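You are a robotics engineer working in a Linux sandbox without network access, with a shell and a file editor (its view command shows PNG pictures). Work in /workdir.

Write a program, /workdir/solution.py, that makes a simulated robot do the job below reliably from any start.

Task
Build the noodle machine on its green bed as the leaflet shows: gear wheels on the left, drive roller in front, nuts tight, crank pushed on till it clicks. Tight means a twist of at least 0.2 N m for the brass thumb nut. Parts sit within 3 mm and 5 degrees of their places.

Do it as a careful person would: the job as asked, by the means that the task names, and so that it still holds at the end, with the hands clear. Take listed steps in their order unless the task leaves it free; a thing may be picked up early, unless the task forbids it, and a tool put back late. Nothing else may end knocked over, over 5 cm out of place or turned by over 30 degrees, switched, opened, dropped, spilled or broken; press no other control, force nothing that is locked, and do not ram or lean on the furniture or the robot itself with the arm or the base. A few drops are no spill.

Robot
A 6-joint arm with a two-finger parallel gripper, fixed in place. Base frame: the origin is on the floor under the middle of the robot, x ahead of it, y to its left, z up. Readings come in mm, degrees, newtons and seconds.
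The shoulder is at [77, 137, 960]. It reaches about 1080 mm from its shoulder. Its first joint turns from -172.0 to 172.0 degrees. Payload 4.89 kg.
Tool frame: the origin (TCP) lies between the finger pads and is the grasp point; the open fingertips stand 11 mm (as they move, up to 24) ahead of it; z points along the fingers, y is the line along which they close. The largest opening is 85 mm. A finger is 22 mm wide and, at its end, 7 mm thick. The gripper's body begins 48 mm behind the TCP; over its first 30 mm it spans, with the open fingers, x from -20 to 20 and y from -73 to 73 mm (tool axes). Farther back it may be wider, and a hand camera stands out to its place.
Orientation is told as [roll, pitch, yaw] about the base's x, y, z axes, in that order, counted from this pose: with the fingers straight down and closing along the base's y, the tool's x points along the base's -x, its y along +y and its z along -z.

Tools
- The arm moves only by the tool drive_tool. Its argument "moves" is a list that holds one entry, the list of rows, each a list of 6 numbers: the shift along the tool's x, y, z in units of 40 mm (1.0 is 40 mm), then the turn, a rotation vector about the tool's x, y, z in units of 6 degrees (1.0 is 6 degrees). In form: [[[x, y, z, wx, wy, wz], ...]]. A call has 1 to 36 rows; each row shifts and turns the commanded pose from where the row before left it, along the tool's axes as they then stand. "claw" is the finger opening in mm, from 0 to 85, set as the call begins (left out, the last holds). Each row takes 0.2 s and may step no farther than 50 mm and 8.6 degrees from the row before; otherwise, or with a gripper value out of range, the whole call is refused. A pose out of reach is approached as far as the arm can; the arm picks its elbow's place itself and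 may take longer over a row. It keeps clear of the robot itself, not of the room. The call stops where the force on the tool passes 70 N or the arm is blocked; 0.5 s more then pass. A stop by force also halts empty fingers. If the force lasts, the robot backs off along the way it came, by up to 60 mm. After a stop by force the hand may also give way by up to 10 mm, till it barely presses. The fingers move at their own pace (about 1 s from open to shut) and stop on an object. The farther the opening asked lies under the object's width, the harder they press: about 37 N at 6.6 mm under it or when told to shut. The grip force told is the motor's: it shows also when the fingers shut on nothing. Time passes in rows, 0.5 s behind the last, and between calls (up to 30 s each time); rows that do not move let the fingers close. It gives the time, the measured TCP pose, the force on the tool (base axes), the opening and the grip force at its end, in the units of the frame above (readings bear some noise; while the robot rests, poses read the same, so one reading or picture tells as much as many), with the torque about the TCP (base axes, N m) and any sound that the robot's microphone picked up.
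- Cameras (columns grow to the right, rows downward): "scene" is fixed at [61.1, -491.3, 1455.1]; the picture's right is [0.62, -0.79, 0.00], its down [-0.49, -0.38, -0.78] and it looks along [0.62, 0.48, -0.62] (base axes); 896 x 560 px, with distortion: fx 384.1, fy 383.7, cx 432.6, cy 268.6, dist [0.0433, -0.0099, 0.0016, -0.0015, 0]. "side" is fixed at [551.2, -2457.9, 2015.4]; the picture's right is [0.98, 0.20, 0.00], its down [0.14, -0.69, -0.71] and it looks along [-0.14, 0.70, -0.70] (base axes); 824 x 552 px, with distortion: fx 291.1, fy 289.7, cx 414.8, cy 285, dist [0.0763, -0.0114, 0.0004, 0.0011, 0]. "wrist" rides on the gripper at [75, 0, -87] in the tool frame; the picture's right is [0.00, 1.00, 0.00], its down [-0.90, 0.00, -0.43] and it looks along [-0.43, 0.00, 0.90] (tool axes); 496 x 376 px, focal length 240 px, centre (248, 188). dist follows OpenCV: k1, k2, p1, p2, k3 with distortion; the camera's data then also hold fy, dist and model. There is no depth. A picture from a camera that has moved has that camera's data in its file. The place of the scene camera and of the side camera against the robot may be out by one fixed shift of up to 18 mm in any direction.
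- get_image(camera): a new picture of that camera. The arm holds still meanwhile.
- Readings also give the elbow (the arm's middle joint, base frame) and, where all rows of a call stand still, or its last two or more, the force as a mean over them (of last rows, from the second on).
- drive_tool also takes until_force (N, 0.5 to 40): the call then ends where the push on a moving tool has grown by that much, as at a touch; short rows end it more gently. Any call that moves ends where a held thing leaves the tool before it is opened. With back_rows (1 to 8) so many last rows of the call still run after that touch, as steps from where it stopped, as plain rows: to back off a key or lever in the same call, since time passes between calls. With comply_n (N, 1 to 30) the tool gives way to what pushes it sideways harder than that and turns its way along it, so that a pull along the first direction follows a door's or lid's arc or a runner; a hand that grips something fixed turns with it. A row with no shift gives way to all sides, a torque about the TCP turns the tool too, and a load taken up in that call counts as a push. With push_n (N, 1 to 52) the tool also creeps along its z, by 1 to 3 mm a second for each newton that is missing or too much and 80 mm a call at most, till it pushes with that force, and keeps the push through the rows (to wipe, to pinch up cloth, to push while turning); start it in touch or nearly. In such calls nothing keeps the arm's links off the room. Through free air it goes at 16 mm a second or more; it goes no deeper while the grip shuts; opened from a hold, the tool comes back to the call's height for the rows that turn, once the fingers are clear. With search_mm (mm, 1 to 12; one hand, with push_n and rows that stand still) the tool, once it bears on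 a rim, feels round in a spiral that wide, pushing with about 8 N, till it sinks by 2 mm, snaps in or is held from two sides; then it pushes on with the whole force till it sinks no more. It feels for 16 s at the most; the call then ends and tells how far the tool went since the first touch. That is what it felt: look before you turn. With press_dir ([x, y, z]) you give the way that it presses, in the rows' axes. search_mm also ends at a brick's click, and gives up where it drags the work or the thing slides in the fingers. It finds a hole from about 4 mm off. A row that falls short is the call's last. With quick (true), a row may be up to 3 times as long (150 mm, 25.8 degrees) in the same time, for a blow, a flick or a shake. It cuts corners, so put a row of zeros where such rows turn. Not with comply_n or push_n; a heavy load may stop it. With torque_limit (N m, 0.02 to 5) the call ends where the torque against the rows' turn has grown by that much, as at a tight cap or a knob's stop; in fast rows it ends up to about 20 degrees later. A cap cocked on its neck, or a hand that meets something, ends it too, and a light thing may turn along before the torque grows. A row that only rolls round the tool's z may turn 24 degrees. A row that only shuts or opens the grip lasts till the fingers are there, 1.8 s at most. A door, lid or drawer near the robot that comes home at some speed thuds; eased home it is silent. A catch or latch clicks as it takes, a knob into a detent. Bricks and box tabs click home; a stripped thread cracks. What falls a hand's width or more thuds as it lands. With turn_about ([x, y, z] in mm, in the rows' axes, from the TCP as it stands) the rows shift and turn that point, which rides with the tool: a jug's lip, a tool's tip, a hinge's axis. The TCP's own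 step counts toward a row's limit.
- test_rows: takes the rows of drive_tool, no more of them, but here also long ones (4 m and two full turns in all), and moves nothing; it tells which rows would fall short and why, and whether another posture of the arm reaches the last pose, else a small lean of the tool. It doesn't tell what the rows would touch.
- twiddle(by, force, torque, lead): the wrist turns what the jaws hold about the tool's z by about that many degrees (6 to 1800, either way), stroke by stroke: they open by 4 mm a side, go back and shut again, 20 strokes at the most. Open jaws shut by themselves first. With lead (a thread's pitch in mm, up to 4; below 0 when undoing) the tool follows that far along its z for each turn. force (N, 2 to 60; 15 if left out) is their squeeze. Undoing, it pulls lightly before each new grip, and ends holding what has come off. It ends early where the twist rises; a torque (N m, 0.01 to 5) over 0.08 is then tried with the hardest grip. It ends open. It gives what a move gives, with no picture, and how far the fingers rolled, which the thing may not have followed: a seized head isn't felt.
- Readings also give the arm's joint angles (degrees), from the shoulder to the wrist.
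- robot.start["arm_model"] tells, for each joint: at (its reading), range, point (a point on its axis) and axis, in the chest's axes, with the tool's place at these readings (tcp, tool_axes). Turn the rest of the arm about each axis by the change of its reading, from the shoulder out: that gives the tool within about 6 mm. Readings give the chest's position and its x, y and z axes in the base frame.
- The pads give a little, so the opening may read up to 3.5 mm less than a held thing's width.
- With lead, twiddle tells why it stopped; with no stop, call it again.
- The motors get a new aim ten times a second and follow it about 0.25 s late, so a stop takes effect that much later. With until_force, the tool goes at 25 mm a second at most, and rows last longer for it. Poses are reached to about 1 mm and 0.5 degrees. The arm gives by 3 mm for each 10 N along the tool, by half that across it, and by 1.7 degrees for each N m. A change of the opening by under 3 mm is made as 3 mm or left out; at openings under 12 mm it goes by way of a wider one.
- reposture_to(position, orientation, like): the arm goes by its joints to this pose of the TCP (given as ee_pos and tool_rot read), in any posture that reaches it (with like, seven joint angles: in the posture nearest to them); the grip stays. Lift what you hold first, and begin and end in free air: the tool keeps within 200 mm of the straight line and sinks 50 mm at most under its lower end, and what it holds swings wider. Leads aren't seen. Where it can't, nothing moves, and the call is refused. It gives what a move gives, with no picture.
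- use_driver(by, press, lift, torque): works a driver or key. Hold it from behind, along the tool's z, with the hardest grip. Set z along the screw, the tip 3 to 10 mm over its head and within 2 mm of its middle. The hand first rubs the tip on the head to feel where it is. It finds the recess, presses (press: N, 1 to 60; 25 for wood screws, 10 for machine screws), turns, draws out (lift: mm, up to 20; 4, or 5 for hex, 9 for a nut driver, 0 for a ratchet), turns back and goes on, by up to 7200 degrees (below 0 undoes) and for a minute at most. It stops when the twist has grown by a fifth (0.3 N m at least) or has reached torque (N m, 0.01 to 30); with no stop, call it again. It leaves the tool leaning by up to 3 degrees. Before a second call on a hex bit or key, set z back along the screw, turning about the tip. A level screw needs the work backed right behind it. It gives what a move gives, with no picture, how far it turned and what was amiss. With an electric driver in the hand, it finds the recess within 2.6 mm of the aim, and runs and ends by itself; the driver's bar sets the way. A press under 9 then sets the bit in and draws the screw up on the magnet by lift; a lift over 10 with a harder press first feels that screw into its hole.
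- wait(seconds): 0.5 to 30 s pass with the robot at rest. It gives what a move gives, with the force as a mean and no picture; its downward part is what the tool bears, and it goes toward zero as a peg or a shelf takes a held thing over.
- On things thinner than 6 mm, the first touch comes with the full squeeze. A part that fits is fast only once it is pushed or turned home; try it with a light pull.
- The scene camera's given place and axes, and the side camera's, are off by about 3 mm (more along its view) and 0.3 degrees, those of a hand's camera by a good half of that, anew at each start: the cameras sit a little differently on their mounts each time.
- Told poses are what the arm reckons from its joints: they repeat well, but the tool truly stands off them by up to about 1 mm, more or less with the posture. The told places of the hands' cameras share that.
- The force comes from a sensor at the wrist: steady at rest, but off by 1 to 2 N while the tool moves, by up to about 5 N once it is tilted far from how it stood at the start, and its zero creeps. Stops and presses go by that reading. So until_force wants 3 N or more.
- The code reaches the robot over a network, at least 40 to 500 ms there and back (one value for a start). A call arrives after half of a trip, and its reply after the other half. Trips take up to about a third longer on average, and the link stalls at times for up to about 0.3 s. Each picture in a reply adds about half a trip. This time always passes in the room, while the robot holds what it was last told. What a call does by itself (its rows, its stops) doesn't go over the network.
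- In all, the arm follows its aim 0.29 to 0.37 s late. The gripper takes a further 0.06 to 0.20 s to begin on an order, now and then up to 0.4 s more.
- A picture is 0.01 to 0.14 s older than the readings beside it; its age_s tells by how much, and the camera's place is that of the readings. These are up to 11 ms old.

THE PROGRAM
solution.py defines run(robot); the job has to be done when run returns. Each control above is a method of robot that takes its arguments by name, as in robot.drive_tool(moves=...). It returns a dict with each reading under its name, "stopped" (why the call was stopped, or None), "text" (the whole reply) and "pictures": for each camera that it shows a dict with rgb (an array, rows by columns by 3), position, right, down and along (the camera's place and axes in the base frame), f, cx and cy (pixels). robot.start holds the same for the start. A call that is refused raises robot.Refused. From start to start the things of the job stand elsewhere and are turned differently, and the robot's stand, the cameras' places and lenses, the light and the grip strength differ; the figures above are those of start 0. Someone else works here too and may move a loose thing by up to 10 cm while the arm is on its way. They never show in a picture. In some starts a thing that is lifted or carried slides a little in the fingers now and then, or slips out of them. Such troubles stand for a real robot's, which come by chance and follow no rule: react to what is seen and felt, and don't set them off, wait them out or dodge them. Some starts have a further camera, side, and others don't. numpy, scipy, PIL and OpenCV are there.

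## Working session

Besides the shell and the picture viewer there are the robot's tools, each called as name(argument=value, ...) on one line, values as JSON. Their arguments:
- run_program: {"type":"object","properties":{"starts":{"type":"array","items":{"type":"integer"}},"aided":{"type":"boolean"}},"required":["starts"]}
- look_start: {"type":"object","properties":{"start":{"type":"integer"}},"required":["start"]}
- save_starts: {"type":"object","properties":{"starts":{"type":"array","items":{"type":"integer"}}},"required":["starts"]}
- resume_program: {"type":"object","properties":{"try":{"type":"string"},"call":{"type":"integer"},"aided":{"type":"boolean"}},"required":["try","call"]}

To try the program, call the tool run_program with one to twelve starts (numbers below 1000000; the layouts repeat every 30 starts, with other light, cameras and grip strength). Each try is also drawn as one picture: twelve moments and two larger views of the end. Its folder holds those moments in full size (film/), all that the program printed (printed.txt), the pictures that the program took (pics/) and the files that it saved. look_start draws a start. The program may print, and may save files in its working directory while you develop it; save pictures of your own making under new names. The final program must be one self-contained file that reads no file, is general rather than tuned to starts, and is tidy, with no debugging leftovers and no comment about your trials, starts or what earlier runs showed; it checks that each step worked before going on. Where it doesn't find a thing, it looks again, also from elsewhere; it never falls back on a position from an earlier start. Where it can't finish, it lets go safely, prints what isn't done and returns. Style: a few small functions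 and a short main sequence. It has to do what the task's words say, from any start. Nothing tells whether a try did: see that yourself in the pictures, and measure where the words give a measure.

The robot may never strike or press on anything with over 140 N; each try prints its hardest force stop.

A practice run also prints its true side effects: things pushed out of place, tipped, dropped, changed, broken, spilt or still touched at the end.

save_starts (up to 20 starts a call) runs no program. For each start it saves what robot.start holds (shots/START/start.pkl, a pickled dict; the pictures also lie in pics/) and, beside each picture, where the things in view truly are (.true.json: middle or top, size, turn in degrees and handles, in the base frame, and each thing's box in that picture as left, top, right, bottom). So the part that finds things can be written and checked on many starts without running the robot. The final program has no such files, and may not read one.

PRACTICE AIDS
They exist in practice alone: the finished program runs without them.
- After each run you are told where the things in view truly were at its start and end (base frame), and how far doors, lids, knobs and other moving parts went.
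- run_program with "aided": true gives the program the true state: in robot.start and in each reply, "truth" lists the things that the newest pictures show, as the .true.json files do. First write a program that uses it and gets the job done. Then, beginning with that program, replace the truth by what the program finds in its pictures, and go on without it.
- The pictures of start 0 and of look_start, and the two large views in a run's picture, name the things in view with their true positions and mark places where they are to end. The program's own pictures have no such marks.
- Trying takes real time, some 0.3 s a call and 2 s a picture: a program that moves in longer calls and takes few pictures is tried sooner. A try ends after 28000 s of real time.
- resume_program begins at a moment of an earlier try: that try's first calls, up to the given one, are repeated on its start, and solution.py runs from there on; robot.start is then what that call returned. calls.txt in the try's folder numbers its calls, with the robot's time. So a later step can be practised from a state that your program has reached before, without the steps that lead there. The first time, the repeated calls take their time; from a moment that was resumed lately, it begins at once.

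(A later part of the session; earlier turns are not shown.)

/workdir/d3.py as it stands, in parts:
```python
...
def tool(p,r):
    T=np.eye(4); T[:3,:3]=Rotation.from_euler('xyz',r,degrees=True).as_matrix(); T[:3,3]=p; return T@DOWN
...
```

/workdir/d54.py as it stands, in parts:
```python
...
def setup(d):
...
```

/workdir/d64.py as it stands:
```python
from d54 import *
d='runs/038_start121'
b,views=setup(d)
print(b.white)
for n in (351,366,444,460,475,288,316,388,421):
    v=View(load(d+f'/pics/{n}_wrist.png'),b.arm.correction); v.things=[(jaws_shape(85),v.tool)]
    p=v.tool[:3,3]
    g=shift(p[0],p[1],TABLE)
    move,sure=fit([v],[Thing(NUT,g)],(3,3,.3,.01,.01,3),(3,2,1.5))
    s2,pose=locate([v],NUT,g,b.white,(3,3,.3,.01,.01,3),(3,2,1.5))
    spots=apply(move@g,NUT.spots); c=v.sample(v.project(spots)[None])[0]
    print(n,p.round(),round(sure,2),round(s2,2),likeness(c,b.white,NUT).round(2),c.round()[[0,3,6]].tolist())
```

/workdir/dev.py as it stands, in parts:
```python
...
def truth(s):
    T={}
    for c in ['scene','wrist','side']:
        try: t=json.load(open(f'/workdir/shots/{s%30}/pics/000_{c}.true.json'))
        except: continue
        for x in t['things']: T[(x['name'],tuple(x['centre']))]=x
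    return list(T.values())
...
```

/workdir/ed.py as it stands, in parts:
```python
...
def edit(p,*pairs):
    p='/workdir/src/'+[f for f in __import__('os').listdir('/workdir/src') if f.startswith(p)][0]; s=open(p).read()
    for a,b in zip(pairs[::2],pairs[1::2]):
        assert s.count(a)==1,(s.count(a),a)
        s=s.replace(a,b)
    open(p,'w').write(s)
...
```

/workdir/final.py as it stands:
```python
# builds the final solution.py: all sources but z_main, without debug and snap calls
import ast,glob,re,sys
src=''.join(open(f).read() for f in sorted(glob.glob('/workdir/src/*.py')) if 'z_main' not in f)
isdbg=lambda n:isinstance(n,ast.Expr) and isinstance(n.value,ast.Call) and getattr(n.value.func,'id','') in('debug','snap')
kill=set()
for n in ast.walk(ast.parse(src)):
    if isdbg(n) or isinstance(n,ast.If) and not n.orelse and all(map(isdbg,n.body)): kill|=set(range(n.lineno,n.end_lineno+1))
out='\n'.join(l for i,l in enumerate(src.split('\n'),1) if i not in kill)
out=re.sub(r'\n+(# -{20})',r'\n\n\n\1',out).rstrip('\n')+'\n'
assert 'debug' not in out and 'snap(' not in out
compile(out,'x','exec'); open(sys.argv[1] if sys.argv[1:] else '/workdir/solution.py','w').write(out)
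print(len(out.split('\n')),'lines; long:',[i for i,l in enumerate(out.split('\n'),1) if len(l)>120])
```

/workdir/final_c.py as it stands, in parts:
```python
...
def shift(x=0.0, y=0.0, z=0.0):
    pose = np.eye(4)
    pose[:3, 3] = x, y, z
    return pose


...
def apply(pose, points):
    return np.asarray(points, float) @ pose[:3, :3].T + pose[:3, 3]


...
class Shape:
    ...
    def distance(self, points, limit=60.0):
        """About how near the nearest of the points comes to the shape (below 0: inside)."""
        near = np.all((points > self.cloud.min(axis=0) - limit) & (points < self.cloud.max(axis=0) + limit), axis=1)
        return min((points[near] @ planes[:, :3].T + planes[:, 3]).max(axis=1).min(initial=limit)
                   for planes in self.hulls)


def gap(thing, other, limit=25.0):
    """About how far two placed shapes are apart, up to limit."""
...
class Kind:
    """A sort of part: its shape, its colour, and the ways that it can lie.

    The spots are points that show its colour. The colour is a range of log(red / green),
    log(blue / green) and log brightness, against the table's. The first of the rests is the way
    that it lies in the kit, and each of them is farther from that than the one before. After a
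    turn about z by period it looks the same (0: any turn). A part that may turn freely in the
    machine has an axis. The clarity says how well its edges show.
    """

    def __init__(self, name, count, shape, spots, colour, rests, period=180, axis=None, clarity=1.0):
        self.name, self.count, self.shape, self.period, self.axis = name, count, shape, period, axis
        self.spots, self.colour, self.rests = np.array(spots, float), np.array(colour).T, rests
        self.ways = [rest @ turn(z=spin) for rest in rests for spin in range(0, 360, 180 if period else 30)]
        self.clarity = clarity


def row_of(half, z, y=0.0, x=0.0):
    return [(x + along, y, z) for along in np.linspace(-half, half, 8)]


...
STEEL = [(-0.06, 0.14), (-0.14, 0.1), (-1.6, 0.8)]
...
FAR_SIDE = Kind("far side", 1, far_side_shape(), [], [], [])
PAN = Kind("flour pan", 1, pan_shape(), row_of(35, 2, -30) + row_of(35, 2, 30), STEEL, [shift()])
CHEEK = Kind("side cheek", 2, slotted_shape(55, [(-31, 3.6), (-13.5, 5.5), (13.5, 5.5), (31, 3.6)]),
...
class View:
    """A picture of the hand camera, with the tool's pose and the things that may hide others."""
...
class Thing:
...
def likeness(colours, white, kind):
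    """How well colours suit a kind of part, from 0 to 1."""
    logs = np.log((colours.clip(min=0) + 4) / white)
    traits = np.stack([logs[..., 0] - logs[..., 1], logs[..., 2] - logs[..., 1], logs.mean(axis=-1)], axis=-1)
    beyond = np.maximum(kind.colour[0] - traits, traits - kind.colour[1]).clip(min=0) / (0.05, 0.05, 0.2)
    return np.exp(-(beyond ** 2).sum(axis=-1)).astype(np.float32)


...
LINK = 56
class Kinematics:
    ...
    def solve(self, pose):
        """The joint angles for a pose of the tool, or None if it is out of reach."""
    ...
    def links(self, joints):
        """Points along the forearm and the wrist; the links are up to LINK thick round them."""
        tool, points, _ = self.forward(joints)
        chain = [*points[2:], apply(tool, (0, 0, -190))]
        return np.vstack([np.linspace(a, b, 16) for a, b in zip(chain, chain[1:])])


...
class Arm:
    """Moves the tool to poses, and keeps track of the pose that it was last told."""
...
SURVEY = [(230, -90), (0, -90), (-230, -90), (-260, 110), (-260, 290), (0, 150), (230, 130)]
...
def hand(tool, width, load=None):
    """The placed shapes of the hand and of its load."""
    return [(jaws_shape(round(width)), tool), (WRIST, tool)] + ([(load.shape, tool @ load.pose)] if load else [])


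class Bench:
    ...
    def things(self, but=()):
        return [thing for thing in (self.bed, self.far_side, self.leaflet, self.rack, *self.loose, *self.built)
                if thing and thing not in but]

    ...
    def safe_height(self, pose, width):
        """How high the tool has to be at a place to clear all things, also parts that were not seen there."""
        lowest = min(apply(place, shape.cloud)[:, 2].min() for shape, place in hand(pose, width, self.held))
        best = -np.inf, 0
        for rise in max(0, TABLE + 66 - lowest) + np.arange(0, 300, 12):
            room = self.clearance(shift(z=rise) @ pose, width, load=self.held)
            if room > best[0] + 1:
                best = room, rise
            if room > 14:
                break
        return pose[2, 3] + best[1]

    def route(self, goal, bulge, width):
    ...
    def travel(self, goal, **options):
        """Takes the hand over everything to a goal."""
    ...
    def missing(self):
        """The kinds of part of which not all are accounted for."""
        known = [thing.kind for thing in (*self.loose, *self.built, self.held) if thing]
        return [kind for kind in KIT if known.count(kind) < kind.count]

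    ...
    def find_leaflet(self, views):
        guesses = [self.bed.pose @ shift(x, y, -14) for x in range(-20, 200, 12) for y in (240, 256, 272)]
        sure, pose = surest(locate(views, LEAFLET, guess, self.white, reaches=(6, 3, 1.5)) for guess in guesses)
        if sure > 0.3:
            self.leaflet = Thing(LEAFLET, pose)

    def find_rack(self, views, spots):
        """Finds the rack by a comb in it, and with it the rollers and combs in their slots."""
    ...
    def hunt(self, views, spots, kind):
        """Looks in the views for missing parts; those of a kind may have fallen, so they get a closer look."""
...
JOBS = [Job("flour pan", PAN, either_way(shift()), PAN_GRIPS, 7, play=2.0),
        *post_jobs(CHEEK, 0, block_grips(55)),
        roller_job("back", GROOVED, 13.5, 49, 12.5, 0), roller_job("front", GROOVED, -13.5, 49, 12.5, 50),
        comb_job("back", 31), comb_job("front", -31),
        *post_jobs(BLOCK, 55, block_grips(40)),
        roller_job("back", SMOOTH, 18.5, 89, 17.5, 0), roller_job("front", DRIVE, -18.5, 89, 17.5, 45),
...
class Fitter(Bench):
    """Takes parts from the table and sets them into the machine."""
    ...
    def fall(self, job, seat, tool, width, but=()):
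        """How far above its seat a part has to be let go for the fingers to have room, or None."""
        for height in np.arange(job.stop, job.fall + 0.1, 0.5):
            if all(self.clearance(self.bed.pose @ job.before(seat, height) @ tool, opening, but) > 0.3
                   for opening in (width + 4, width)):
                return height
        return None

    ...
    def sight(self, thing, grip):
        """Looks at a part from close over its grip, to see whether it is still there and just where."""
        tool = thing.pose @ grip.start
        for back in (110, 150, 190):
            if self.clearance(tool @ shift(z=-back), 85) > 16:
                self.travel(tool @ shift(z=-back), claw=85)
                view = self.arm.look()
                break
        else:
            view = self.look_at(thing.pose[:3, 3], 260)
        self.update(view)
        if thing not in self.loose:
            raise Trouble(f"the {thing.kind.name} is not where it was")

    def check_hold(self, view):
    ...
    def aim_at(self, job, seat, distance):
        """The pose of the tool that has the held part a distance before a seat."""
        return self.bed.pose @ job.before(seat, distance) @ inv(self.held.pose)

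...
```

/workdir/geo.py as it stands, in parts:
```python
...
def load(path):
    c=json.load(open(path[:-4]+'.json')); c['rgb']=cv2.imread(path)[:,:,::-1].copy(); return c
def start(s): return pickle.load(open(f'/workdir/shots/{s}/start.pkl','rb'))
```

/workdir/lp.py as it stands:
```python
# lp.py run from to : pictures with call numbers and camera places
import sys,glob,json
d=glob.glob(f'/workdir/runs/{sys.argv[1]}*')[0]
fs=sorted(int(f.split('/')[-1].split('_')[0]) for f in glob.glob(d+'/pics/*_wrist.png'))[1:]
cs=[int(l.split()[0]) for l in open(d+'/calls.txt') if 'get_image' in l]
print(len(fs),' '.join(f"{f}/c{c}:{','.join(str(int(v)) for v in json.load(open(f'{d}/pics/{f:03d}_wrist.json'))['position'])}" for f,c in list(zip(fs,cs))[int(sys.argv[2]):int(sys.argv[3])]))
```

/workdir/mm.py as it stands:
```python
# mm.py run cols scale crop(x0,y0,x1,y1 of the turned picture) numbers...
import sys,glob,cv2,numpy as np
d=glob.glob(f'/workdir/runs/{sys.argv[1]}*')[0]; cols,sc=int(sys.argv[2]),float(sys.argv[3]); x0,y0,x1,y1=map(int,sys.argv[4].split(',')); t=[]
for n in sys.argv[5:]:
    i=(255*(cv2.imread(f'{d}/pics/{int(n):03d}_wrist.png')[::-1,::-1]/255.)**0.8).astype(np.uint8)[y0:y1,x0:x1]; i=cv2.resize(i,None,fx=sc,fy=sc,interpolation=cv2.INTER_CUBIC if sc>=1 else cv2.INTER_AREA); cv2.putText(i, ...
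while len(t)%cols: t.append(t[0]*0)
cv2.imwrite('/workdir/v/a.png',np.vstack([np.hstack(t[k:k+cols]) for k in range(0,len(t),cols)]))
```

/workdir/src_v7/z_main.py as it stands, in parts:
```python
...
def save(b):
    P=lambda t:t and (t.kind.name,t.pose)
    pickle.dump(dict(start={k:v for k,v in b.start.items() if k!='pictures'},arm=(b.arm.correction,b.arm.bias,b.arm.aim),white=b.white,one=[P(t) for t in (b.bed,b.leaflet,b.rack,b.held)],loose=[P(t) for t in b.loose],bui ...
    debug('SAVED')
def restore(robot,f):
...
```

```bash
cd /workdir && cat > d65.py <<'E'
from d54 import *
d='runs/038_start123'
b0,views=setup(d)
class R: start=pickle.load(open('shots/123/start.pkl','rb'))
arm=Arm(R); arm.correction=b0.arm.correction
b=Fitter(arm); b.bed,b.white,b.far_side=b0.bed,b0.white,b0.far_side
b.find_leaflet(views); spots=[apply(b.bed.pose,(x,y,0)) for x,y in SURVEY]; b.find_rack(views,spots); b.hunt(views,spots,None)
b.loose=[t for t in b.loose if t.kind is not PAN]
v=View(load(d+'/pics/065_wrist.png'),arm.correction)
arm.aim=arm.pose=v.tool; arm.width=3; arm.joints=arm.kinematics.solve(arm.aim)
b.start=R.start; CALLS[0]=51; save(b)
print(v.tool)
job=JOBS[0]
for g in job.grips[:8]: print(g.cost,g.tool[:3,3],g.tool[:3,2],inv(g.tool)[:3,3])
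E
python3 d65.py
```

```text
[0] cal [-1.2  -0.37  0.29 -0.09 -0.11 -0.08] 0.84 [ 660.86 -137.14  753.47] -45.01 [155.24 154.56 146.55] [0. 0. 0.]
[0] leaflet 0.88 [ 59.95 256.77 -14.56]
[0] rack [0.24 0.24 0.26 0.28 0.28 0.31 0.35 0.37 0.38 0.39 0.66 0.66]
[0] found flour pan 0.95 [ 728.9  -309.4   739.41] 138.72 [-0.  0.  1.]
[0] found brass thumb nut 0.91 [ 345.45 -230.66  739.99] 0.0 [ 0. -0.  1.]
[0] found top bar 0.91 [ 445.5  -249.33  739.19] 143.28 [0. 0. 1.]
[0] found top bar 0.9 [ 541.09 -362.89  739.19] 161.89 [0. 0. 1.]
[0] found bearing block 0.83 [635.41  -9.54 739.78] 55.17 [-0. -0.  1.]
[0] found brass thumb nut 0.83 [ 382.82 -332.07  739.75] 0.0 [0. 0. 1.]
[0] found brass thumb nut 0.82 [ 638.02 -439.94  739.46] 0.0 [ 0. -0.  1.]
[0] found crank 0.82 [ 573.63 -464.49  750.18] -134.52 [ 0. -0.  1.]
[0] found side cheek 0.81 [ 580.55 -261.14  738.95] 107.58 [ 0. -0.  1.]
[0] found brass thumb nut 0.81 [ 410.94 -287.54  739.77] 0.0 [0. 0. 1.]
[0] found bearing block 0.8 [ 807.39 -218.21  738.96] 125.53 [ 0. -0.  1.]
[0] found side cheek 0.79 [ 471.5  -137.66  739.3 ] 50.01 [ 0. -0.  1.]
[0] found dough hopper 0.75 [1100.28 -218.16  739.4 ] 65.17 [-0.  0.  1.]
[51] SAVED
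[[  -0.75    0.66    0.    694.13]
 [   0.66    0.75   -0.   -346.92]
 [  -0.      0.     -1.    788.53]
 [   0.      0.      0.      1.  ]]
0.0 [ -0.  -68.   34.5] [ 0.  0. -1.] [ 0.  68.  34.5]
0.0 [  0.  -68.   34.5] [-0.  0. -1.] [ -0.  -68.   34.5]
0.0 [ 0.  68.  34.5] [-0.  0. -1.] [ 0.  68.  34.5]
0.0 [ 0.  68.  34.5] [ 0. -0. -1.] [ -0.  -68.   34.5]
0.6666666666666666 [  4.17 -68.    34.13] [-0.17  0.   -0.98] [-1.82 68.   34.34]
0.6666666666666666 [ -4.17 -68.    34.13] [ 0.17 -0.   -0.98] [ -1.82 -68.    34.34]
0.6666666666666666 [-4.17 68.   34.13] [ 0.17 -0.   -0.98] [-1.82 68.   34.34]
0.6666666666666666 [ 4.17 68.   34.13] [-0.17  0.   -0.98] [ -1.82 -68.    34.34]
```

```bash
cd /workdir && cat > d66.py <<'E'
from dev import *
class R: start={}
b=restore(R,'state51.pkl'); arm=b.arm; arm.width=3
job=JOBS[0]
def follow(poses,**o):
    for k,p in enumerate(poses):
        j=arm.kinematics.solve(p); L=arm.kinematics.links(j)
        gs=[(round(gap(pc,(t.shape,t.pose),60)),n,t.kind.name) for pc,n in zip(hand(p,3,b.held),('jaw','wrist','load')) for t in b.things()]
        print(k+1,(inv(b.bed.pose)@p)[:3,3].round(),j.round(),sorted(gs)[:2],min((round(t.shape.distance(apply(inv(t.pose),L),200)-LINK),t.kind.name) for t in b.things()))
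arm.follow=follow
g=job.grips[0]; b.held=Thing(PAN,inv(g.tool)); print('pan',(inv(b.bed.pose)@arm.aim@b.held.pose)[:3,3],(inv(b.bed.pose)@arm.aim)[:3,3],arm.joints)
for seat in job.seats:
    print('seat',b.fall(job,seat,g.tool,3))
    try: b.travel(b.aim_at(job,seat,job.entry+13))
    except Trouble as e: print(e)
E
python3 d66.py
```

```text
pan [ 56.9  167.29   0.64] [124.78 171.88  35.06] [-39.39  44.12  82.64 126.86  89.94   1.7 ]
seat 0.0
1 [125. 172.  61.] [-39.  42.  82. 124.  90.   2.] [(11, 'load', 'bearing block'), (29, 'load', 'green bed')] (54, 'green bed')
2 [125. 172.  87.] [-39.  40.  81. 121.  90.   2.] [(27, 'load', 'bearing block'), (33, 'load', 'side cheek')] (65, 'green bed')
3 [117. 157.  87.] [-39.  39.  83. 122.  90.   8.] [(27, 'load', 'bearing block'), (37, 'load', 'side cheek')] (58, 'green bed')
4 [109. 142.  87.] [-38.  37.  86. 123.  90.  15.] [(27, 'load', 'bearing block'), (42, 'load', 'green bed')] (52, 'green bed')
5 [101. 127.  87.] [-37.  36.  88. 124.  90.  22.] [(27, 'load', 'bearing block'), (29, 'load', 'green bed')] (52, 'green bed')
6 [ 99. 122. 115.] [-37.  34.  88. 121.  90.  24.] [(24, 'load', 'green bed'), (52, 'load', 'side cheek')] (80, 'green bed')
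7 [ 96. 117. 143.] [-36.  31.  87. 118.  90.  26.] [(20, 'load', 'green bed'), (54, 'jaw', 'green bed')] (108, 'green bed')
8 [ 94. 112. 171.] [-36.  29.  86. 115.  90.  28.] [(15, 'load', 'green bed'), (56, 'jaw', 'green bed')] (136, 'green bed')
9 [ 86.  97. 171.] [-35.  28.  88. 116.  90.  35.] [(15, 'load', 'green bed'), (39, 'jaw', 'green bed')] (136, 'green bed')
10 [ 78.  82. 171.] [-34.  26.  90. 116.  90.  42.] [(15, 'load', 'green bed'), (26, 'jaw', 'green bed')] (136, 'green bed')
11 [ 70.  67. 171.] [-33.  25.  92. 117.  90.  49.] [(13, 'jaw', 'green bed'), (15, 'load', 'green bed')] (136, 'green bed')
12 [ 62.  52. 171.] [-32.  24.  94. 118.  90.  56.] [(10, 'jaw', 'green bed'), (15, 'load', 'green bed')] (136, 'green bed')
13 [ 55.  37. 171.] [-31.  22.  96. 118.  90.  63.] [(8, 'jaw', 'green bed'), (15, 'load', 'green bed')] (136, 'green bed')
14 [ 47.  22. 171.] [-30.  21.  98. 119.  90.  69.] [(15, 'load', 'green bed'), (18, 'jaw', 'green bed')] (136, 'green bed')
15 [ 39.   7. 171.] [-29.  20.  99. 119.  90.  76.] [(15, 'load', 'green bed'), (28, 'jaw', 'green bed')] (136, 'green bed')
16 [ 31.  -8. 171.] [-28.  19. 101. 120.  90.  83.] [(15, 'load', 'green bed'), (36, 'jaw', 'green bed')] (136, 'green bed')
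17 [ 23. -23. 171.] [-27.  18. 102. 120.  90.  91.] [(15, 'load', 'green bed'), (26, 'jaw', 'green bed')] (136, 'green bed')
18 [ 16. -38. 171.] [-26.  17. 104. 121.  90.  98.] [(15, 'load', 'green bed'), (33, 'jaw', 'green bed')] (136, 'green bed')
19 [  8. -53. 171.] [-24.  16. 105. 121.  90. 105.] [(15, 'load', 'green bed'), (43, 'jaw', 'green bed')] (136, 'green bed')
20 [  0. -68. 171.] [-23.  15. 107. 121.  90. 112.] [(15, 'load', 'green bed'), (51, 'jaw', 'green bed')] (136, 'green bed')
21 [  0. -68. 142.] [-23.  17. 109. 126.  90. 112.] [(9, 'load', 'green bed'), (42, 'jaw', 'green bed')] (106, 'green bed')
22 [  0. -68. 113.] [-23.  20. 110. 130.  90. 112.] [(9, 'load', 'green bed'), (41, 'load', 'side cheek')] (77, 'green bed')
23 [  0. -68.  84.] [-23.  23. 112. 134.  90. 112.] [(9, 'load', 'green bed'), (14, 'jaw', 'green bed')] (48, 'green bed')
24 [  0. -68.  54.] [-23.  26. 113. 138.  90. 112.] [(9, 'load', 'green bed'), (10, 'jaw', 'bearing block')] (19, 'green bed')
seat 0.0
1 [125. 172.  61.] [-39.  42.  82. 124.  90.   2.] [(11, 'load', 'bearing block'), (29, 'load', 'green bed')] (54, 'green bed')
2 [125. 172.  87.] [-39.  40.  81. 121.  90.   2.] [(27, 'load', 'bearing block'), (33, 'load', 'side cheek')] (65, 'green bed')
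3 [118. 166.  87.] [-39.  40.  82. 121.  90.  -2.] [(27, 'load', 'bearing block'), (32, 'load', 'side cheek')] (63, 'green bed')
4 [111. 160.  87.] [-38.  39.  82. 122.  90.  -7.] [(27, 'load', 'bearing block'), (32, 'load', 'side cheek')] (58, 'green bed')
5 [106. 156. 115.] [-38.  37.  82. 119.  90.  -9.] [(36, 'load', 'green bed'), (40, 'load', 'side cheek')] (80, 'green bed')
6 [102. 153. 143.] [-37.  35.  80. 116.  90. -12.] [(31, 'load', 'green bed'), (60, 'jaw', 'bearing block')] (108, 'green bed')
7 [ 97. 149. 171.] [-37.  33.  79. 112.  90. -15.] [(25, 'load', 'green bed'), (60, 'jaw', 'bearing block')] (136, 'green bed')
8 [ 90. 143. 171.] [-36.  33.  80. 113.  90. -19.] [(17, 'load', 'green bed'), (60, 'jaw', 'bearing block')] (136, 'green bed')
9 [ 83. 137. 171.] [-36.  33.  80. 113.  90. -23.] [(15, 'load', 'green bed'), (54, 'jaw', 'green bed')] (136, 'green bed')
10 [ 76. 131. 171.] [-35.  32.  81. 113.  90. -27.] [(15, 'load', 'green bed'), (49, 'jaw', 'green bed')] (136, 'green bed')
11 [ 69. 126. 171.] [-34.  32.  81. 113.  90. -31.] [(15, 'load', 'green bed'), (45, 'jaw', 'green bed')] (136, 'green bed')
12 [ 62. 120. 171.] [-34.  31.  82. 113.  90. -36.] [(15, 'load', 'green bed'), (40, 'jaw', 'green bed')] (136, 'green bed')
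13 [ 55. 114. 171.] [-33.  31.  83. 114.  90. -40.] [(15, 'load', 'green bed'), (37, 'jaw', 'green bed')] (136, 'green bed')
14 [ 49. 108. 171.] [-32.  31.  83. 114.  90. -44.] [(15, 'load', 'green bed'), (34, 'jaw', 'green bed')] (136, 'green bed')
15 [ 42. 103. 171.] [-32.  30.  84. 114.  90. -48.] [(15, 'load', 'green bed'), (34, 'jaw', 'green bed')] (136, 'green bed')
16 [ 35.  97. 171.] [-31.  30.  84. 114.  90. -52.] [(15, 'load', 'green bed'), (35, 'jaw', 'green bed')] (136, 'green bed')
17 [ 28.  91. 171.] [-30.  30.  84. 114.  90. -56.] [(15, 'load', 'green bed'), (36, 'jaw', 'green bed')] (136, 'green bed')
18 [ 21.  85. 171.] [-30.  30.  85. 115.  90. -60.] [(15, 'load', 'green bed'), (39, 'jaw', 'green bed')] (136, 'green bed')
19 [ 14.  80. 171.] [-29.  29.  85. 115.  90. -64.] [(15, 'load', 'green bed'), (42, 'jaw', 'green bed')] (136, 'green bed')
20 [  7.  74. 171.] [-28.  29.  86. 115.  90. -68.] [(15, 'load', 'green bed'), (46, 'jaw', 'green bed')] (136, 'green bed')
21 [  0.  68. 171.] [-27.  29.  86. 115.  90. -72.] [(15, 'load', 'green bed'), (51, 'jaw', 'green bed')] (136, 'green bed')
22 [  0.  68. 142.] [-27.  31.  88. 119.  90. -72.] [(9, 'load', 'green bed'), (42, 'jaw', 'green bed')] (107, 'green bed')
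23 [  0.  68. 113.] [-27.  33.  89. 122.  90. -72.] [(9, 'load', 'green bed'), (41, 'load', 'side cheek')] (77, 'green bed')
24 [ 0. 68. 84.] [-27.  35.  91. 126.  90. -72.] [(9, 'load', 'green bed'), (14, 'jaw', 'green bed')] (48, 'green bed')
25 [ 0. 68. 54.] [-27.  37.  92. 129.  90. -72.] [(9, 'load', 'green bed'), (10, 'jaw', 'green bed')] (19, 'green bed')
```

```bash
cd /workdir && cat > solution.py <<'E'
def run(robot):
    print(robot.start["text"])
    for c in ("wrist","scene"): robot.get_image(camera=c)
E
```

```text
(no output)
```

resume_program(try="038_start123", call=52)

```text
start 123: the program ran to its end; ended at 201 s after 2 calls; force stops 1, the hardest at 80 N; side effects: nm pan is still touched; picture: runs/040_start123/film.png
truly, at the start (base frame, mm): flour pan middle [729.0, -310.0, 751.0], turned -41.0 degrees; side cheek middle [581.0, -262.0, 768.0], turned 108.0 degrees; bearing block middle [636.0, -10.0, 760.0], turned 55.0 degrees; top bar middle [446.0, -250.0, 752.0], turned -37.0 degrees; side cheek middle [472.0, -138.0, 768.0], turned -130.0 degrees; bearing block middle [808.0, -219.0, 760.0], turned 126.0 degrees; top bar middle [541.0, -364.0, 752.0], turned -18.0 degrees; noodle comb middle [793.0, 62.0, 773.0], turned -131.0 degrees; noodle comb middle [818.0, 42.0, 773.0], turned -131.0 degrees; grooved roller middle [850.0, 19.0, 780.0], turned -41.0 degrees; grooved roller middle [884.0, -10.0, 780.0], turned -41.0 degrees; long drive roller middle [917.0, -49.0, 780.0], turned -41.0 degrees; short smooth roller middle [962.0, -77.0, 780.0], turned -41.0 degrees; dough hopper middle [1101.0, -219.0, 760.0], turned 65.0 degrees; brass thumb nut middle [411.0, -289.0, 748.0], turned -125.0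 degrees; brass thumb nut middle [346.0, -232.0, 748.0], turned -98.0 degrees
truly, at the end (base frame, mm): flour pan middle [685.0, -205.0, 892.0], turned 20.0 degrees; side cheek middle [581.0, -262.0, 768.0], turned 108.0 degrees; bearing block middle [636.0, -10.0, 760.0], turned 55.0 degrees; top bar middle [446.0, -250.0, 752.0], turned -37.0 degrees; side cheek middle [472.0, -138.0, 768.0], turned -130.0 degrees; bearing block middle [808.0, -219.0, 760.0], turned 126.0 degrees; top bar middle [541.0, -364.0, 752.0], turned -18.0 degrees; noodle comb middle [793.0, 62.0, 773.0], turned -131.0 degrees; noodle comb middle [818.0, 42.0, 773.0], turned -131.0 degrees; grooved roller middle [850.0, 19.0, 780.0], turned -41.0 degrees; grooved roller middle [884.0, -10.0, 780.0], turned -41.0 degrees; long drive roller middle [917.0, -49.0, 780.0], turned -41.0 degrees; short smooth roller middle [962.0, -77.0, 780.0], turned -41.0 degrees; dough hopper middle [1101.0, -219.0, 760.0], turned 65.0 degrees; brass thumb nut middle [411.0, -289.0, 748.0], turned -125.0 degrees; brass thumb nut middle [346.0, -232.0, 748.0], turned -98.0 degrees
t: 199.6
ee_pos: [703.3, -263.1, 942.6]
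tool_rot: [-4.7, 0.7, 18.6]
wrist_force: [3.6, -3.6, 1.0]
torque: [0.27, -0.13, -0.37]
width: 6.7
gripper_force: 24.2
joint angles: [-32.1, 29.6, 0.0, 83.2, 115.9, 93.5, -50.9]
elbow: [241.0, -106.0, 1330.2]
joints allow a turn about the tool's z of: [220.0, -120.0]
chest position: [-0.1, -0.1, 959.9]
chest axes: [[1.0, 0.0, 0.0], [0.0, 1.0, 0.0002], [0.0, -0.0002, 1.0]]
stops so far: 1, the hardest at 80 N
stopped in row 18: the force on the tool passed its limit at 80 N (the readings are from after the stop); the commanded pose is now the measured one
```

```bash
cd /workdir && cp final_c.py solution.py; ls runs/040_start123/pics | tail -5; python3 - <<'E'
import cv2,glob,numpy as np
w=cv2.imread(sorted(glob.glob('/workdir/runs/040_start123/pics/*_wrist.png'))[-1])[::-1,::-1]
s=cv2.imread(sorted(glob.glob('/workdir/runs/040_start123/pics/*_scene.png'))[-1])
print(s.shape)
s=cv2.resize(s[120:370,330:660],(992,752),interpolation=cv2.INTER_CUBIC)
w=cv2.resize(w,None,fx=2,fy=2,interpolation=cv2.INTER_CUBIC)
cv2.imwrite('/workdir/v/a.png',(255*(np.hstack([w,s])/255.)**0.8).astype(np.uint8))
E
```

```text
068_wrist.json
068_wrist.png
069_scene.json
069_scene.png
(560, 896, 3)
```

View /workdir/v/a.png

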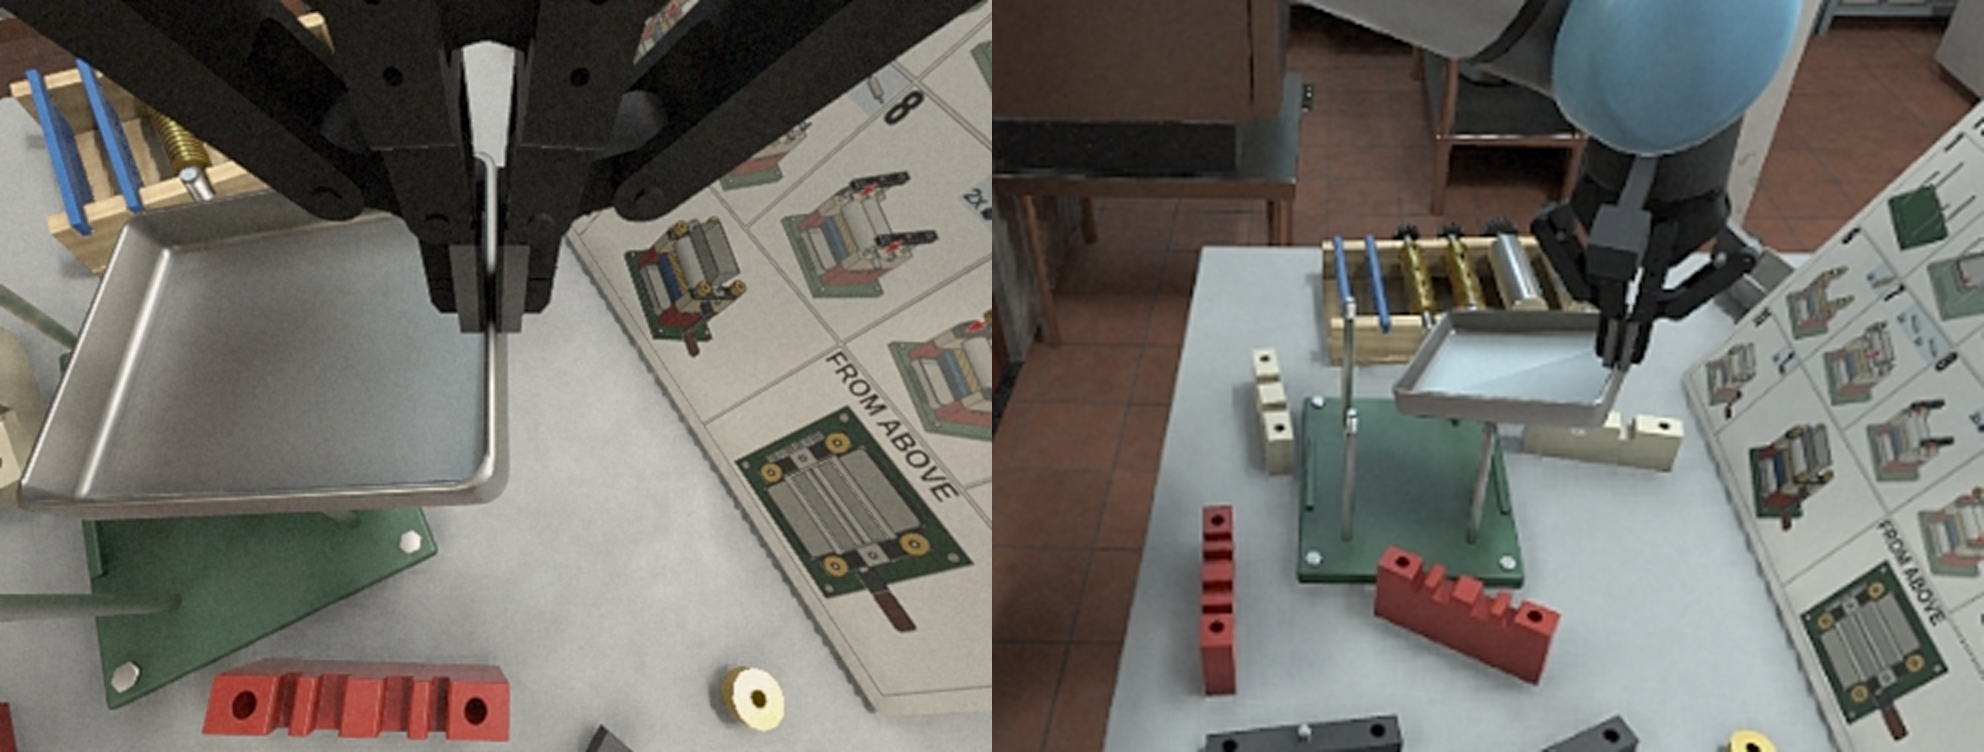

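```bash
cd /workdir && cat ed.py && python3 - <<'E'
from ed import *
edit('d_', '''    """How well colours suit a kind of part, from 0 to 1."""''', '''    """How well colours suit a kind of part, from 0 to 1; where glare has bleached them, only brightness counts."""''',
'''(0.05, 0.05, 0.2)
''','''(0.05, 0.05, 0.2)
    beyond[colours.min(axis=-1) > 225, :2] = 0
''')
edit('b2', '''machine has an axis. The clarity says how well its edges show.''','''machine has an axis. The clarity says how well its edges show, and the droop how much lower
    than planned it may hang from the fingers.''',
'''axis=None, clarity=1.0):''','''axis=None, clarity=1.0, droop=0.0):''',
'''        self.clarity = clarity''','''        self.clarity, self.droop = clarity, droop''',
'''row_of(35, 2, 30), STEEL, [shift()])''','''row_of(35, 2, 30), STEEL, [shift()], droop=35)''')
edit('f_', '''        return pose[2, 3] + best[1]
''','''        return pose[2, 3] + best[1] + (self.held.kind.droop if self.held else 0)
''')
edit('h_', '''        if thing not in self.loose:
            raise''','''        if thing not in self.loose:
            self.missed.append(grip)
            raise''')
E
python3 d64.py | cut -c1-50; python3 d66.py | tail -32
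```

```text
import re
def edit(p,*pairs):
    p='/workdir/src/'+[f for f in __import__('os').listdir('/workdir/src') if f.startswith(p)][0]; s=open(p).read()
    for a,b in zip(pairs[::2],pairs[1::2]):
        assert s.count(a)==1,(s.count(a),a)
        s=s.replace(a,b)
    open(p,'w').write(s)
def func(p,name,new):
    """replace a def (any indent) by new text"""
    p='/workdir/src/'+[f for f in __import__('os').listdir('/workdir/src') if f.startswith(p)][0]; L=open(p).read().split('\n')
    i=[k for k,l in enumerate(L) if re.match(rf'\s*(def|class) {name}[(:]',l)]; assert len(i)==1,(name,i); i=i[0]
    ind=len(L[i])-len(L[i].lstrip()); j=i+1
    while j<len(L) and (not L[j].strip() or len(L[j])-len(L[j].lstrip())>ind): j+=1
    while not L[j-1].strip(): j-=1
    if new.strip(): L[i:j]=new.strip('\n').split('\n')
    else: del L[i:j+(1 if ind else 2)]
    open(p,'w').write('\n'.join(L))
[0] cal [-1.7  -0.79 -1.14 -0.03 -0.06  0.15] 0.88
[152.1  150.16 139.97]
351 [551. -12. 877.] 0.87 0.87 [1. 1. 1. 1. 1. 1. 
366 [499.  47. 875.] 0.27 0.27 [1. 1. 1. 1. 1. 1. 
444 [550. -13. 876.] 0.89 0.89 [1. 1. 1. 1. 1. 1. 
460 [551. -11. 876.] 0.89 0.89 [1. 1. 1. 1. 1. 1. 
475 [550. -12. 876.] 0.86 0.86 [1. 1. 1. 1. 1. 1. 
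288 [371. -14. 876.] 0.88 0.88 [0.94 0.94 1.   1. 
316 [453.   4. 876.] 0.88 0.88 [0.92 0.94 1.   1. 
388 [427.  49. 875.] 0.87 0.87 [1. 1. 1. 1. 1. 1. 
421 [508.  47. 875.] 0.88 0.88 [1. 1. 1. 1. 1. 1. 
21 [  0. -68. 206.] [-23.  13. 104. 116.  90. 112.] [(50, 'load', 'green bed'), (60, 'jaw', 'bearing block')] (144, 'bearing block')
22 [  0. -68. 168.] [-23.  15. 107. 122.  90. 112.] [(12, 'load', 'green bed'), (51, 'jaw', 'green bed')] (133, 'green bed')
23 [  0. -68. 130.] [-23.  18. 109. 127.  90. 112.] [(8, 'load', 'green bed'), (42, 'jaw', 'green bed')] (95, 'green bed')
24 [  0. -68.  92.] [-23.  22. 111. 133.  90. 112.] [(8, 'load', 'green bed'), (28, 'jaw', 'bearing block')] (57, 'green bed')
25 [  0. -68.  54.] [-23.  26. 113. 138.  90. 112.] [(9, 'load', 'green bed'), (10, 'jaw', 'bearing block')] (19, 'green bed')
seat 0.0
1 [125. 172.  64.] [-39.  42.  82. 124.  90.   2.] [(11, 'load', 'bearing block'), (31, 'load', 'green bed')] (55, 'green bed')
2 [125. 172.  93.] [-39.  40.  81. 120.  90.   2.] [(33, 'load', 'bearing block'), (33, 'load', 'side cheek')] (71, 'green bed')
3 [125. 172. 122.] [-39.  38.  79. 117.  90.   2.] [(47, 'load', 'side cheek'), (59, 'load', 'green bed')] (87, 'green bed')
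4 [118. 166. 122.] [-39.  37.  80. 117.  90.  -2.] [(47, 'load', 'side cheek'), (52, 'load', 'green bed')] (87, 'green bed')
5 [111. 160. 122.] [-38.  37.  81. 118.  90.  -7.] [(42, 'load', 'green bed'), (47, 'load', 'side cheek')] (87, 'green bed')
6 [106. 156. 150.] [-38.  35.  79. 115.  90.  -9.] [(37, 'load', 'green bed'), (60, 'jaw', 'bearing block')] (115, 'green bed')
7 [102. 153. 178.] [-37.  33.  78. 111.  90. -12.] [(31, 'load', 'green bed'), (60, 'jaw', 'bearing block')] (143, 'green bed')
8 [ 97. 149. 206.] [-37.  32.  76. 108.  90. -15.] [(50, 'load', 'green bed'), (60, 'jaw', 'bearing block')] (144, 'bearing block')
9 [ 90. 143. 206.] [-36.  31.  77. 108.  90. -19.] [(50, 'load', 'green bed'), (60, 'jaw', 'bearing block')] (144, 'bearing block')
10 [ 83. 137. 206.] [-36.  31.  77. 108.  90. -23.] [(50, 'load', 'green bed'), (60, 'jaw', 'bearing block')] (144, 'bearing block')
11 [ 76. 131. 206.] [-35.  30.  78. 109.  90. -27.] [(50, 'load', 'green bed'), (60, 'jaw', 'bearing block')] (144, 'bearing block')
12 [ 69. 126. 206.] [-34.  30.  79. 109.  90. -31.] [(50, 'load', 'green bed'), (60, 'jaw', 'bearing block')] (144, 'bearing block')
13 [ 62. 120. 206.] [-34.  30.  79. 109.  90. -36.] [(50, 'load', 'green bed'), (60, 'jaw', 'bearing block')] (144, 'bearing block')
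14 [ 55. 114. 206.] [-33.  29.  80. 109.  90. -40.] [(50, 'load', 'green bed'), (60, 'jaw', 'bearing block')] (144, 'bearing block')
15 [ 49. 108. 206.] [-32.  29.  80. 109.  90. -44.] [(50, 'load', 'green bed'), (60, 'jaw', 'bearing block')] (144, 'bearing block')
16 [ 42. 103. 206.] [-32.  29.  81. 110.  90. -48.] [(50, 'load', 'green bed'), (60, 'jaw', 'bearing block')] (144, 'bearing block')
17 [ 35.  97. 206.] [-31.  28.  81. 110.  90. -52.] [(50, 'load', 'green bed'), (60, 'jaw', 'bearing block')] (144, 'bearing block')
18 [ 28.  91. 206.] [-30.  28.  82. 110.  90. -56.] [(50, 'load', 'green bed'), (60, 'jaw', 'bearing block')] (144, 'bearing block')
19 [ 21.  85. 206.] [-30.  28.  82. 110.  90. -60.] [(50, 'load', 'green bed'), (60, 'jaw', 'bearing block')] (144, 'bearing block')
20 [ 14.  80. 206.] [-29.  28.  82. 110.  90. -64.] [(50, 'load', 'green bed'), (60, 'jaw', 'bearing block')] (144, 'bearing block')
21 [  7.  74. 206.] [-28.  27.  83. 110.  90. -68.] [(50, 'load', 'green bed'), (60, 'jaw', 'bearing block')] (144, 'bearing block')
22 [  0.  68. 206.] [-27.  27.  83. 110.  90. -72.] [(50, 'load', 'green bed'), (60, 'jaw', 'bearing block')] (144, 'bearing block')
23 [  0.  68. 168.] [-27.  29.  86. 115.  90. -72.] [(12, 'load', 'green bed'), (51, 'jaw', 'green bed')] (133, 'green bed')
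24 [  0.  68. 130.] [-27.  32.  89. 120.  90. -72.] [(8, 'load', 'green bed'), (42, 'jaw', 'green bed')] (95, 'green bed')
25 [ 0. 68. 92.] [-27.  34.  90. 125.  90. -72.] [(8, 'load', 'green bed'), (32, 'load', 'bearing block')] (57, 'green bed')
26 [ 0. 68. 54.] [-27.  37.  92. 129.  90. -72.] [(9, 'load', 'green bed'), (10, 'jaw', 'green bed')] (19, 'green bed')
```

```bash
cd /workdir && cat > d67.py <<'E'
from d54 import *
import dev,io,contextlib as cl
for d in sys.argv[1:]:
    with cl.redirect_stdout(io.StringIO()) as o:
        b,views=setup(d)
        b.find_leaflet(views); spots=[apply(b.bed.pose,(x,y,0)) for x,y in SURVEY]; b.find_rack(views,spots); b.hunt(views,spots,None)
    T=truth(int(d.split('start')[1]))
    errs=[min([norm(np.array(t['centre'][:2])-apply(th.pose,th.shape.middle)[:2]) for t in T if t['name']==th.kind.name] or [-1]) for th in b.loose]
    print(d,[k.name for k in b.missing()],np.round(errs),sorted(l.split()[-11:][0] for l in o.getvalue().splitlines() if 'nut' in l)[:0],flush=True)
E
(python3 d67.py runs/038_* > o1.txt 2>&1 &) ; python3 d67.py runs/035_* > o2.txt 2>&1; sleep 20; cat o1.txt o2.txt; python3 final.py; cp solution.py final_d.py; wc -l solution.py; awk 'length>120' solution.py
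```

```text
runs/038_start120 [] [ 1.  2.  1.  1.  1.  1.  2.  1. 67. -1.  2.  2.  1.  2.  2.  2.  2.  2. 65.] []
runs/038_start121 [] [ 2.  2.  1.  1.  2.  1.  2.  2.  1.  1. 70.  1.  2.  2. 73.  1.  2. -1.  1.] []
runs/038_start122 [] [  1.   2.   3.   2.   2.   2.   2.   1.  -1.   1.   1.   2.   1.   1. 148.   1.  82.   1.   1.] []
runs/038_start123 [] [  1.   1.   1.   1.   1.   1.   1.   1.   1.   1.   1.  51. 273.  -1.   1.   1.   1.   1.   1.] []
runs/038_start124 [] [ 1.  1.  1.  1.  2.  2.  1.  1.  2.  2. 49. 98.  1.  2.  2. -1.  1.  1.  1.] []
runs/035_start115 [] [ 1.  1.  0.  1.  0.  0.  0.  1. 52.  1.  1.  1. 89.  1.  1. -1.  1.  0.  1.] []
runs/035_start116 [] [  1.   1.   1.   1.   1.   1.   1. 121.   1.   1.   0. 172.  -1.   2.   1.   1.   1.   0.   1.] []
runs/035_start117 [] [  2.   1.   1.   2.   1.   2. 123. 127.   2.   2.   2.   1.  -1.   1.   1.   1.   2.   1.   1.] []
runs/035_start118 [] [  1.   1.   1.   1.   1.   2.   1. 136.  57.   0.   1.   1.   0.   1.   1.  -1.   1.   0.   1.] []
runs/035_start119 [] [  1.   0.   1.   1.   1.   1.   1.   1.   1.   1.   1.   0.  -1.  85.   2.   1. 126.   1.   1.] []
1776 lines; long: []
1775 solution.py
```

run_program(starts=[121,123])

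```text
start 121: the program ran to its end; ended at 2856 s after 629 calls; force stops 0; side effects: none; picture: runs/041_start121/film.png
truly, at the start (base frame, mm): flour pan middle [634.0, 356.0, 751.0], turned 11.0 degrees; side cheek middle [299.0, 366.0, 768.0], turned -85.0 degrees; bearing block middle [318.0, 86.0, 760.0], turned 78.0 degrees; top bar middle [359.0, 337.0, 752.0], turned 97.0 degrees; side cheek middle [639.0, 222.0, 768.0], turned -4.0 degrees; bearing block middle [616.0, 110.0, 760.0], turned -38.0 degrees; top bar middle [449.0, 133.0, 752.0], turned -110.0 degrees; noodle comb middle [352.0, 548.0, 773.0], turned -91.0 degrees; noodle comb middle [384.0, 547.0, 773.0], turned -91.0 degrees; grooved roller middle [424.0, 551.0, 780.0], turned -1.0 degrees; grooved roller middle [469.0, 549.0, 780.0], turned -1.0 degrees; long drive roller middle [518.0, 540.0, 780.0], turned -1.0 degrees; short smooth roller middle [572.0, 547.0, 780.0], turned -1.0 degrees; dough hopper middle [792.0, 581.0, 760.0], turned 56.0 degrees; brass thumb nut middle [370.0, -14.0, 748.0], turned -104.0 degrees; brass thumb nut middle [508.0, 47.0, 748.0], turned -95.0 degrees
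truly, at the end (base frame, mm): flour pan middle [465.0, 321.0, 765.0], turned -90.0 degrees; side cheek middle [465.0, 386.0, 781.0], turned -180.0 degrees; bearing block middle [466.0, 387.0, 829.0], turned 0.0 degrees; top bar middle [466.0, 386.0, 861.0], turned 180.0 degrees; side cheek middle [465.0, 254.0, 781.0], turned 0.0 degrees; bearing block middle [465.0, 254.0, 829.0], turned 0.0 degrees; top bar middle [465.0, 253.0, 861.0], turned -180.0 degrees; noodle comb middle [495.0, 321.0, 793.0], turned -90.0 degrees; noodle comb middle [434.0, 321.0, 793.0], turned -90.0 degrees; grooved roller middle [478.0, 324.0, 803.0], turned 0.0 degrees; grooved roller middle [451.0, 323.0, 803.0], turned 0.0 degrees; long drive roller middle [447.0, 316.0, 843.0], turned 0.0 degrees; short smooth roller middle [484.0, 325.0, 843.0], turned 0.0 degrees; dough hopper middle [785.0, 549.0, 759.0], turned 65.0 degrees; brass thumb nut middle [511.0, 386.0, 871.0], turned -136.0 degrees; brass thumb nut middle [419.0, 254.0, 871.0], turned -120.0 degrees
Setback with the left top bar: a part has slipped out of the fingers.
Setback with the dough hopper: a part has slipped out of the fingers.
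Setback with the dough hopper: there is no free grip on the dough hopper.
Setback with the dough hopper: there is no free grip on the dough hopper.
Setback with the dough hopper: there is no free grip on the dough hopper.
Setback with the dough hopper: there is no free grip on the dough hopper.
Setback with the dough hopper: there is no free grip on the dough hopper.
Setback with the dough hopper: there is no free grip on the dough hopper.
Setback with the dough hopper: there is no free grip on the dough hopper.
Setback with the dough hopper: there is no free grip on the dough hopper.
Setback with the dough hopper: there is no free grip on the dough hopper.
Setback with the dough hopper: there is no free grip on the dough hopper.
Setback with the dough hopper: there is no free grip on the dough hopper.
Stopped, as there is no free grip on the dough hopper. Not done: dough hopper, crank.

start 123: the program ran to its end; ended at 2934 s after 614 calls; force stops 0; side effects: none; picture: runs/041_start123/film.png
truly, at the start (base frame, mm): flour pan middle [729.0, -310.0, 751.0], turned -41.0 degrees; side cheek middle [581.0, -262.0, 768.0], turned 108.0 degrees; bearing block middle [636.0, -10.0, 760.0], turned 55.0 degrees; top bar middle [446.0, -250.0, 752.0], turned -37.0 degrees; side cheek middle [472.0, -138.0, 768.0], turned -130.0 degrees; bearing block middle [808.0, -219.0, 760.0], turned 126.0 degrees; top bar middle [541.0, -364.0, 752.0], turned -18.0 degrees; noodle comb middle [793.0, 62.0, 773.0], turned -131.0 degrees; noodle comb middle [818.0, 42.0, 773.0], turned -131.0 degrees; grooved roller middle [850.0, 19.0, 780.0], turned -41.0 degrees; grooved roller middle [884.0, -10.0, 780.0], turned -41.0 degrees; long drive roller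 middle [917.0, -49.0, 780.0], turned -41.0 degrees; short smooth roller middle [962.0, -77.0, 780.0], turned -41.0 degrees; dough hopper middle [1101.0, -219.0, 760.0], turned 65.0 degrees; brass thumb nut middle [411.0, -289.0, 748.0], turned -125.0 degrees; brass thumb nut middle [346.0, -232.0, 748.0], turned -98.0 degrees
truly, at the end (base frame, mm): flour pan middle [662.0, -137.0, 765.0], turned 45.0 degrees; side cheek middle [614.0, -184.0, 781.0], turned 135.0 degrees; bearing block middle [614.0, -185.0, 829.0], turned -45.0 degrees; top bar middle [707.0, -92.0, 861.0], turned -45.0 degrees; side cheek middle [707.0, -91.0, 781.0], turned 135.0 degrees; bearing block middle [708.0, -91.0, 829.0], turned 135.0 degrees; top bar middle [614.0, -185.0, 861.0], turned -45.0 degrees; noodle comb middle [682.0, -160.0, 793.0], turned -135.0 degrees; noodle comb middle [639.0, -115.0, 793.0], turned -135.0 degrees; grooved roller middle [673.0, -143.0, 803.0], turned -45.0 degrees; grooved roller middle [654.0, -124.0, 803.0], turned -45.0 degrees; long drive roller middle [645.0, -127.0, 843.0], turned -45.0 degrees; short smooth roller middle [676.0, -148.0, 843.0], turned -45.0 degrees; dough hopper middle [1102.0, -216.0, 759.0], turned 68.0 degrees; brass thumb nut middle [675.0, -59.0, 871.0], turned 170.0 degrees; brass thumb nut middle [740.0, -124.0, 871.0], turned -162.0 degrees
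Setback with the dough hopper: a part has slipped out of the fingers.
Setback with the dough hopper: there is no free grip on the dough hopper.
Setback with the dough hopper: there is no free grip on the dough hopper.
Setback with the dough hopper: there is no free grip on the dough hopper.
Setback with the dough hopper: there is no free grip on the dough hopper.
Setback with the dough hopper: there is no free grip on the dough hopper.
Setback with the dough hopper: there is no free grip on the dough hopper.
Setback with the dough hopper: there is no free grip on the dough hopper.
Setback with the dough hopper: there is no free grip on the dough hopper.
Setback with the dough hopper: there is no free grip on the dough hopper.
Setback with the dough hopper: there is no free grip on the dough hopper.
Setback with the dough hopper: there is no free grip on the dough hopper.
Stopped, as there is no free grip on the dough hopper. Not done: dough hopper, crank.
```

```bash
cd /workdir && for s in 121 123; do python3 lp.py 041_start$s 88 112; echo; done
```

```text
202 360/c316:380,134,983 366/c322:282,218,1103 369/c324:273,102,1103 371/c326:372,36,1103 373/c328:485,111,1008 378/c333:406,111,945 380/c335:319,223,802 388/c342:260,173,1065 390/c344:288,71,1065 392/c346:391,46,1065 395/c349:347,173,964 401/c354:347,174,867 403/c356:392,254,1000 411/c364:392,253,1068 413/c366:296,-14,962 418/c371:296,-14,868 420/c373:437,384,1003 427/c379:438,385,1082 432/c383:455,336,980 436/c386:456,336,978 441/c391:443,356,975 444/c394:442,359,975 448/c397:433,47,963 453/c402:433,47,867

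200 347/c302:538,-135,1076 352/c307:550,-132,982 354/c309:563,-130,1006 363/c317:563,-130,1067 365/c319:547,-215,1067 367/c321:591,-67,1103 369/c323:503,-146,1103 371/c325:527,-262,1103 374/c327:535,-136,1075 379/c332:539,-120,957 381/c334:551,-118,982 390/c343:560,-131,1067 393/c345:269,-230,960 398/c350:269,-230,868 400/c352:686,-70,1000 408/c360:687,-70,1082 415/c366:665,-112,980 419/c369:665,-111,976 424/c374:686,-68,974 427/c377:690,-66,975 431/c380:306,-332,962 436/c385:307,-332,867 438/c387:528,-98,1002 444/c393:529,-98,1081
```

```bash
cd /workdir && for s in 121 123; do python3 lp.py 041_start$s 122 150; echo; done
```

```text
202 503/c448:447,216,980 506/c451:446,217,977 510/c454:437,263,975 513/c457:438,267,975 516/c460:474,-11,962 521/c465:475,-12,867 523/c467:345,384,1002 529/c473:344,385,1081 535/c478:370,331,983 538/c481:369,329,978 542/c484:345,381,975 545/c487:344,386,975 548/c490:726,482,1006 553/c495:741,503,873 556/c498:640,590,1064 558/c500:619,487,1064 560/c502:698,417,1065 562/c504:676,595,975 564/c506:708,491,1028 566/c508:700,347,944 569/c510:677,543,1026 571/c512:695,499,1026 573/c514:734,469,1026 575/c516:676,594,975 577/c518:708,490,1029 579/c520:700,348,945 581/c522:651,540,1102 583/c524:676,482,1103

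200 492/c436:595,-161,974 495/c439:595,-160,975 498/c442:335,-288,963 503/c447:334,-287,867 505/c449:622,-4,1003 513/c457:623,-4,1081 518/c461:600,-51,981 521/c464:600,-50,978 527/c469:611,-17,976 530/c472:612,-15,976 533/c475:997,-87,945 538/c480:1055,-115,872 541/c483:880,-116,1041 543/c485:873,-199,1042 545/c487:871,-304,1010 547/c489:953,-87,924 549/c491:912,-175,980 551/c493:864,-287,1038 554/c495:964,9,970 556/c497:906,-100,1009 558/c499:876,-203,1010 560/c501:961,-91,922 562/c503:920,-178,979 564/c505:872,-291,1036 566/c507:926,-69,1006 568/c509:905,-172,978 570/c511:883,-275,1005 573/c513:953,-86,923
```

```bash
cd /workdir && python3 mm.py 041_start121 4 0.95 0,0,496,376 548 553 562 564; cp v/a.png v/b.png; python3 mm.py 041_start123 4 0.95 0,0,496,376 533 538 547 549; python3 -c "
import cv2,numpy as np
cv2.imwrite('v/a.png',np.vstack([cv2.imread('v/b.png'),cv2.imread('v/a.png')]))"
```

```text
(no output)
```

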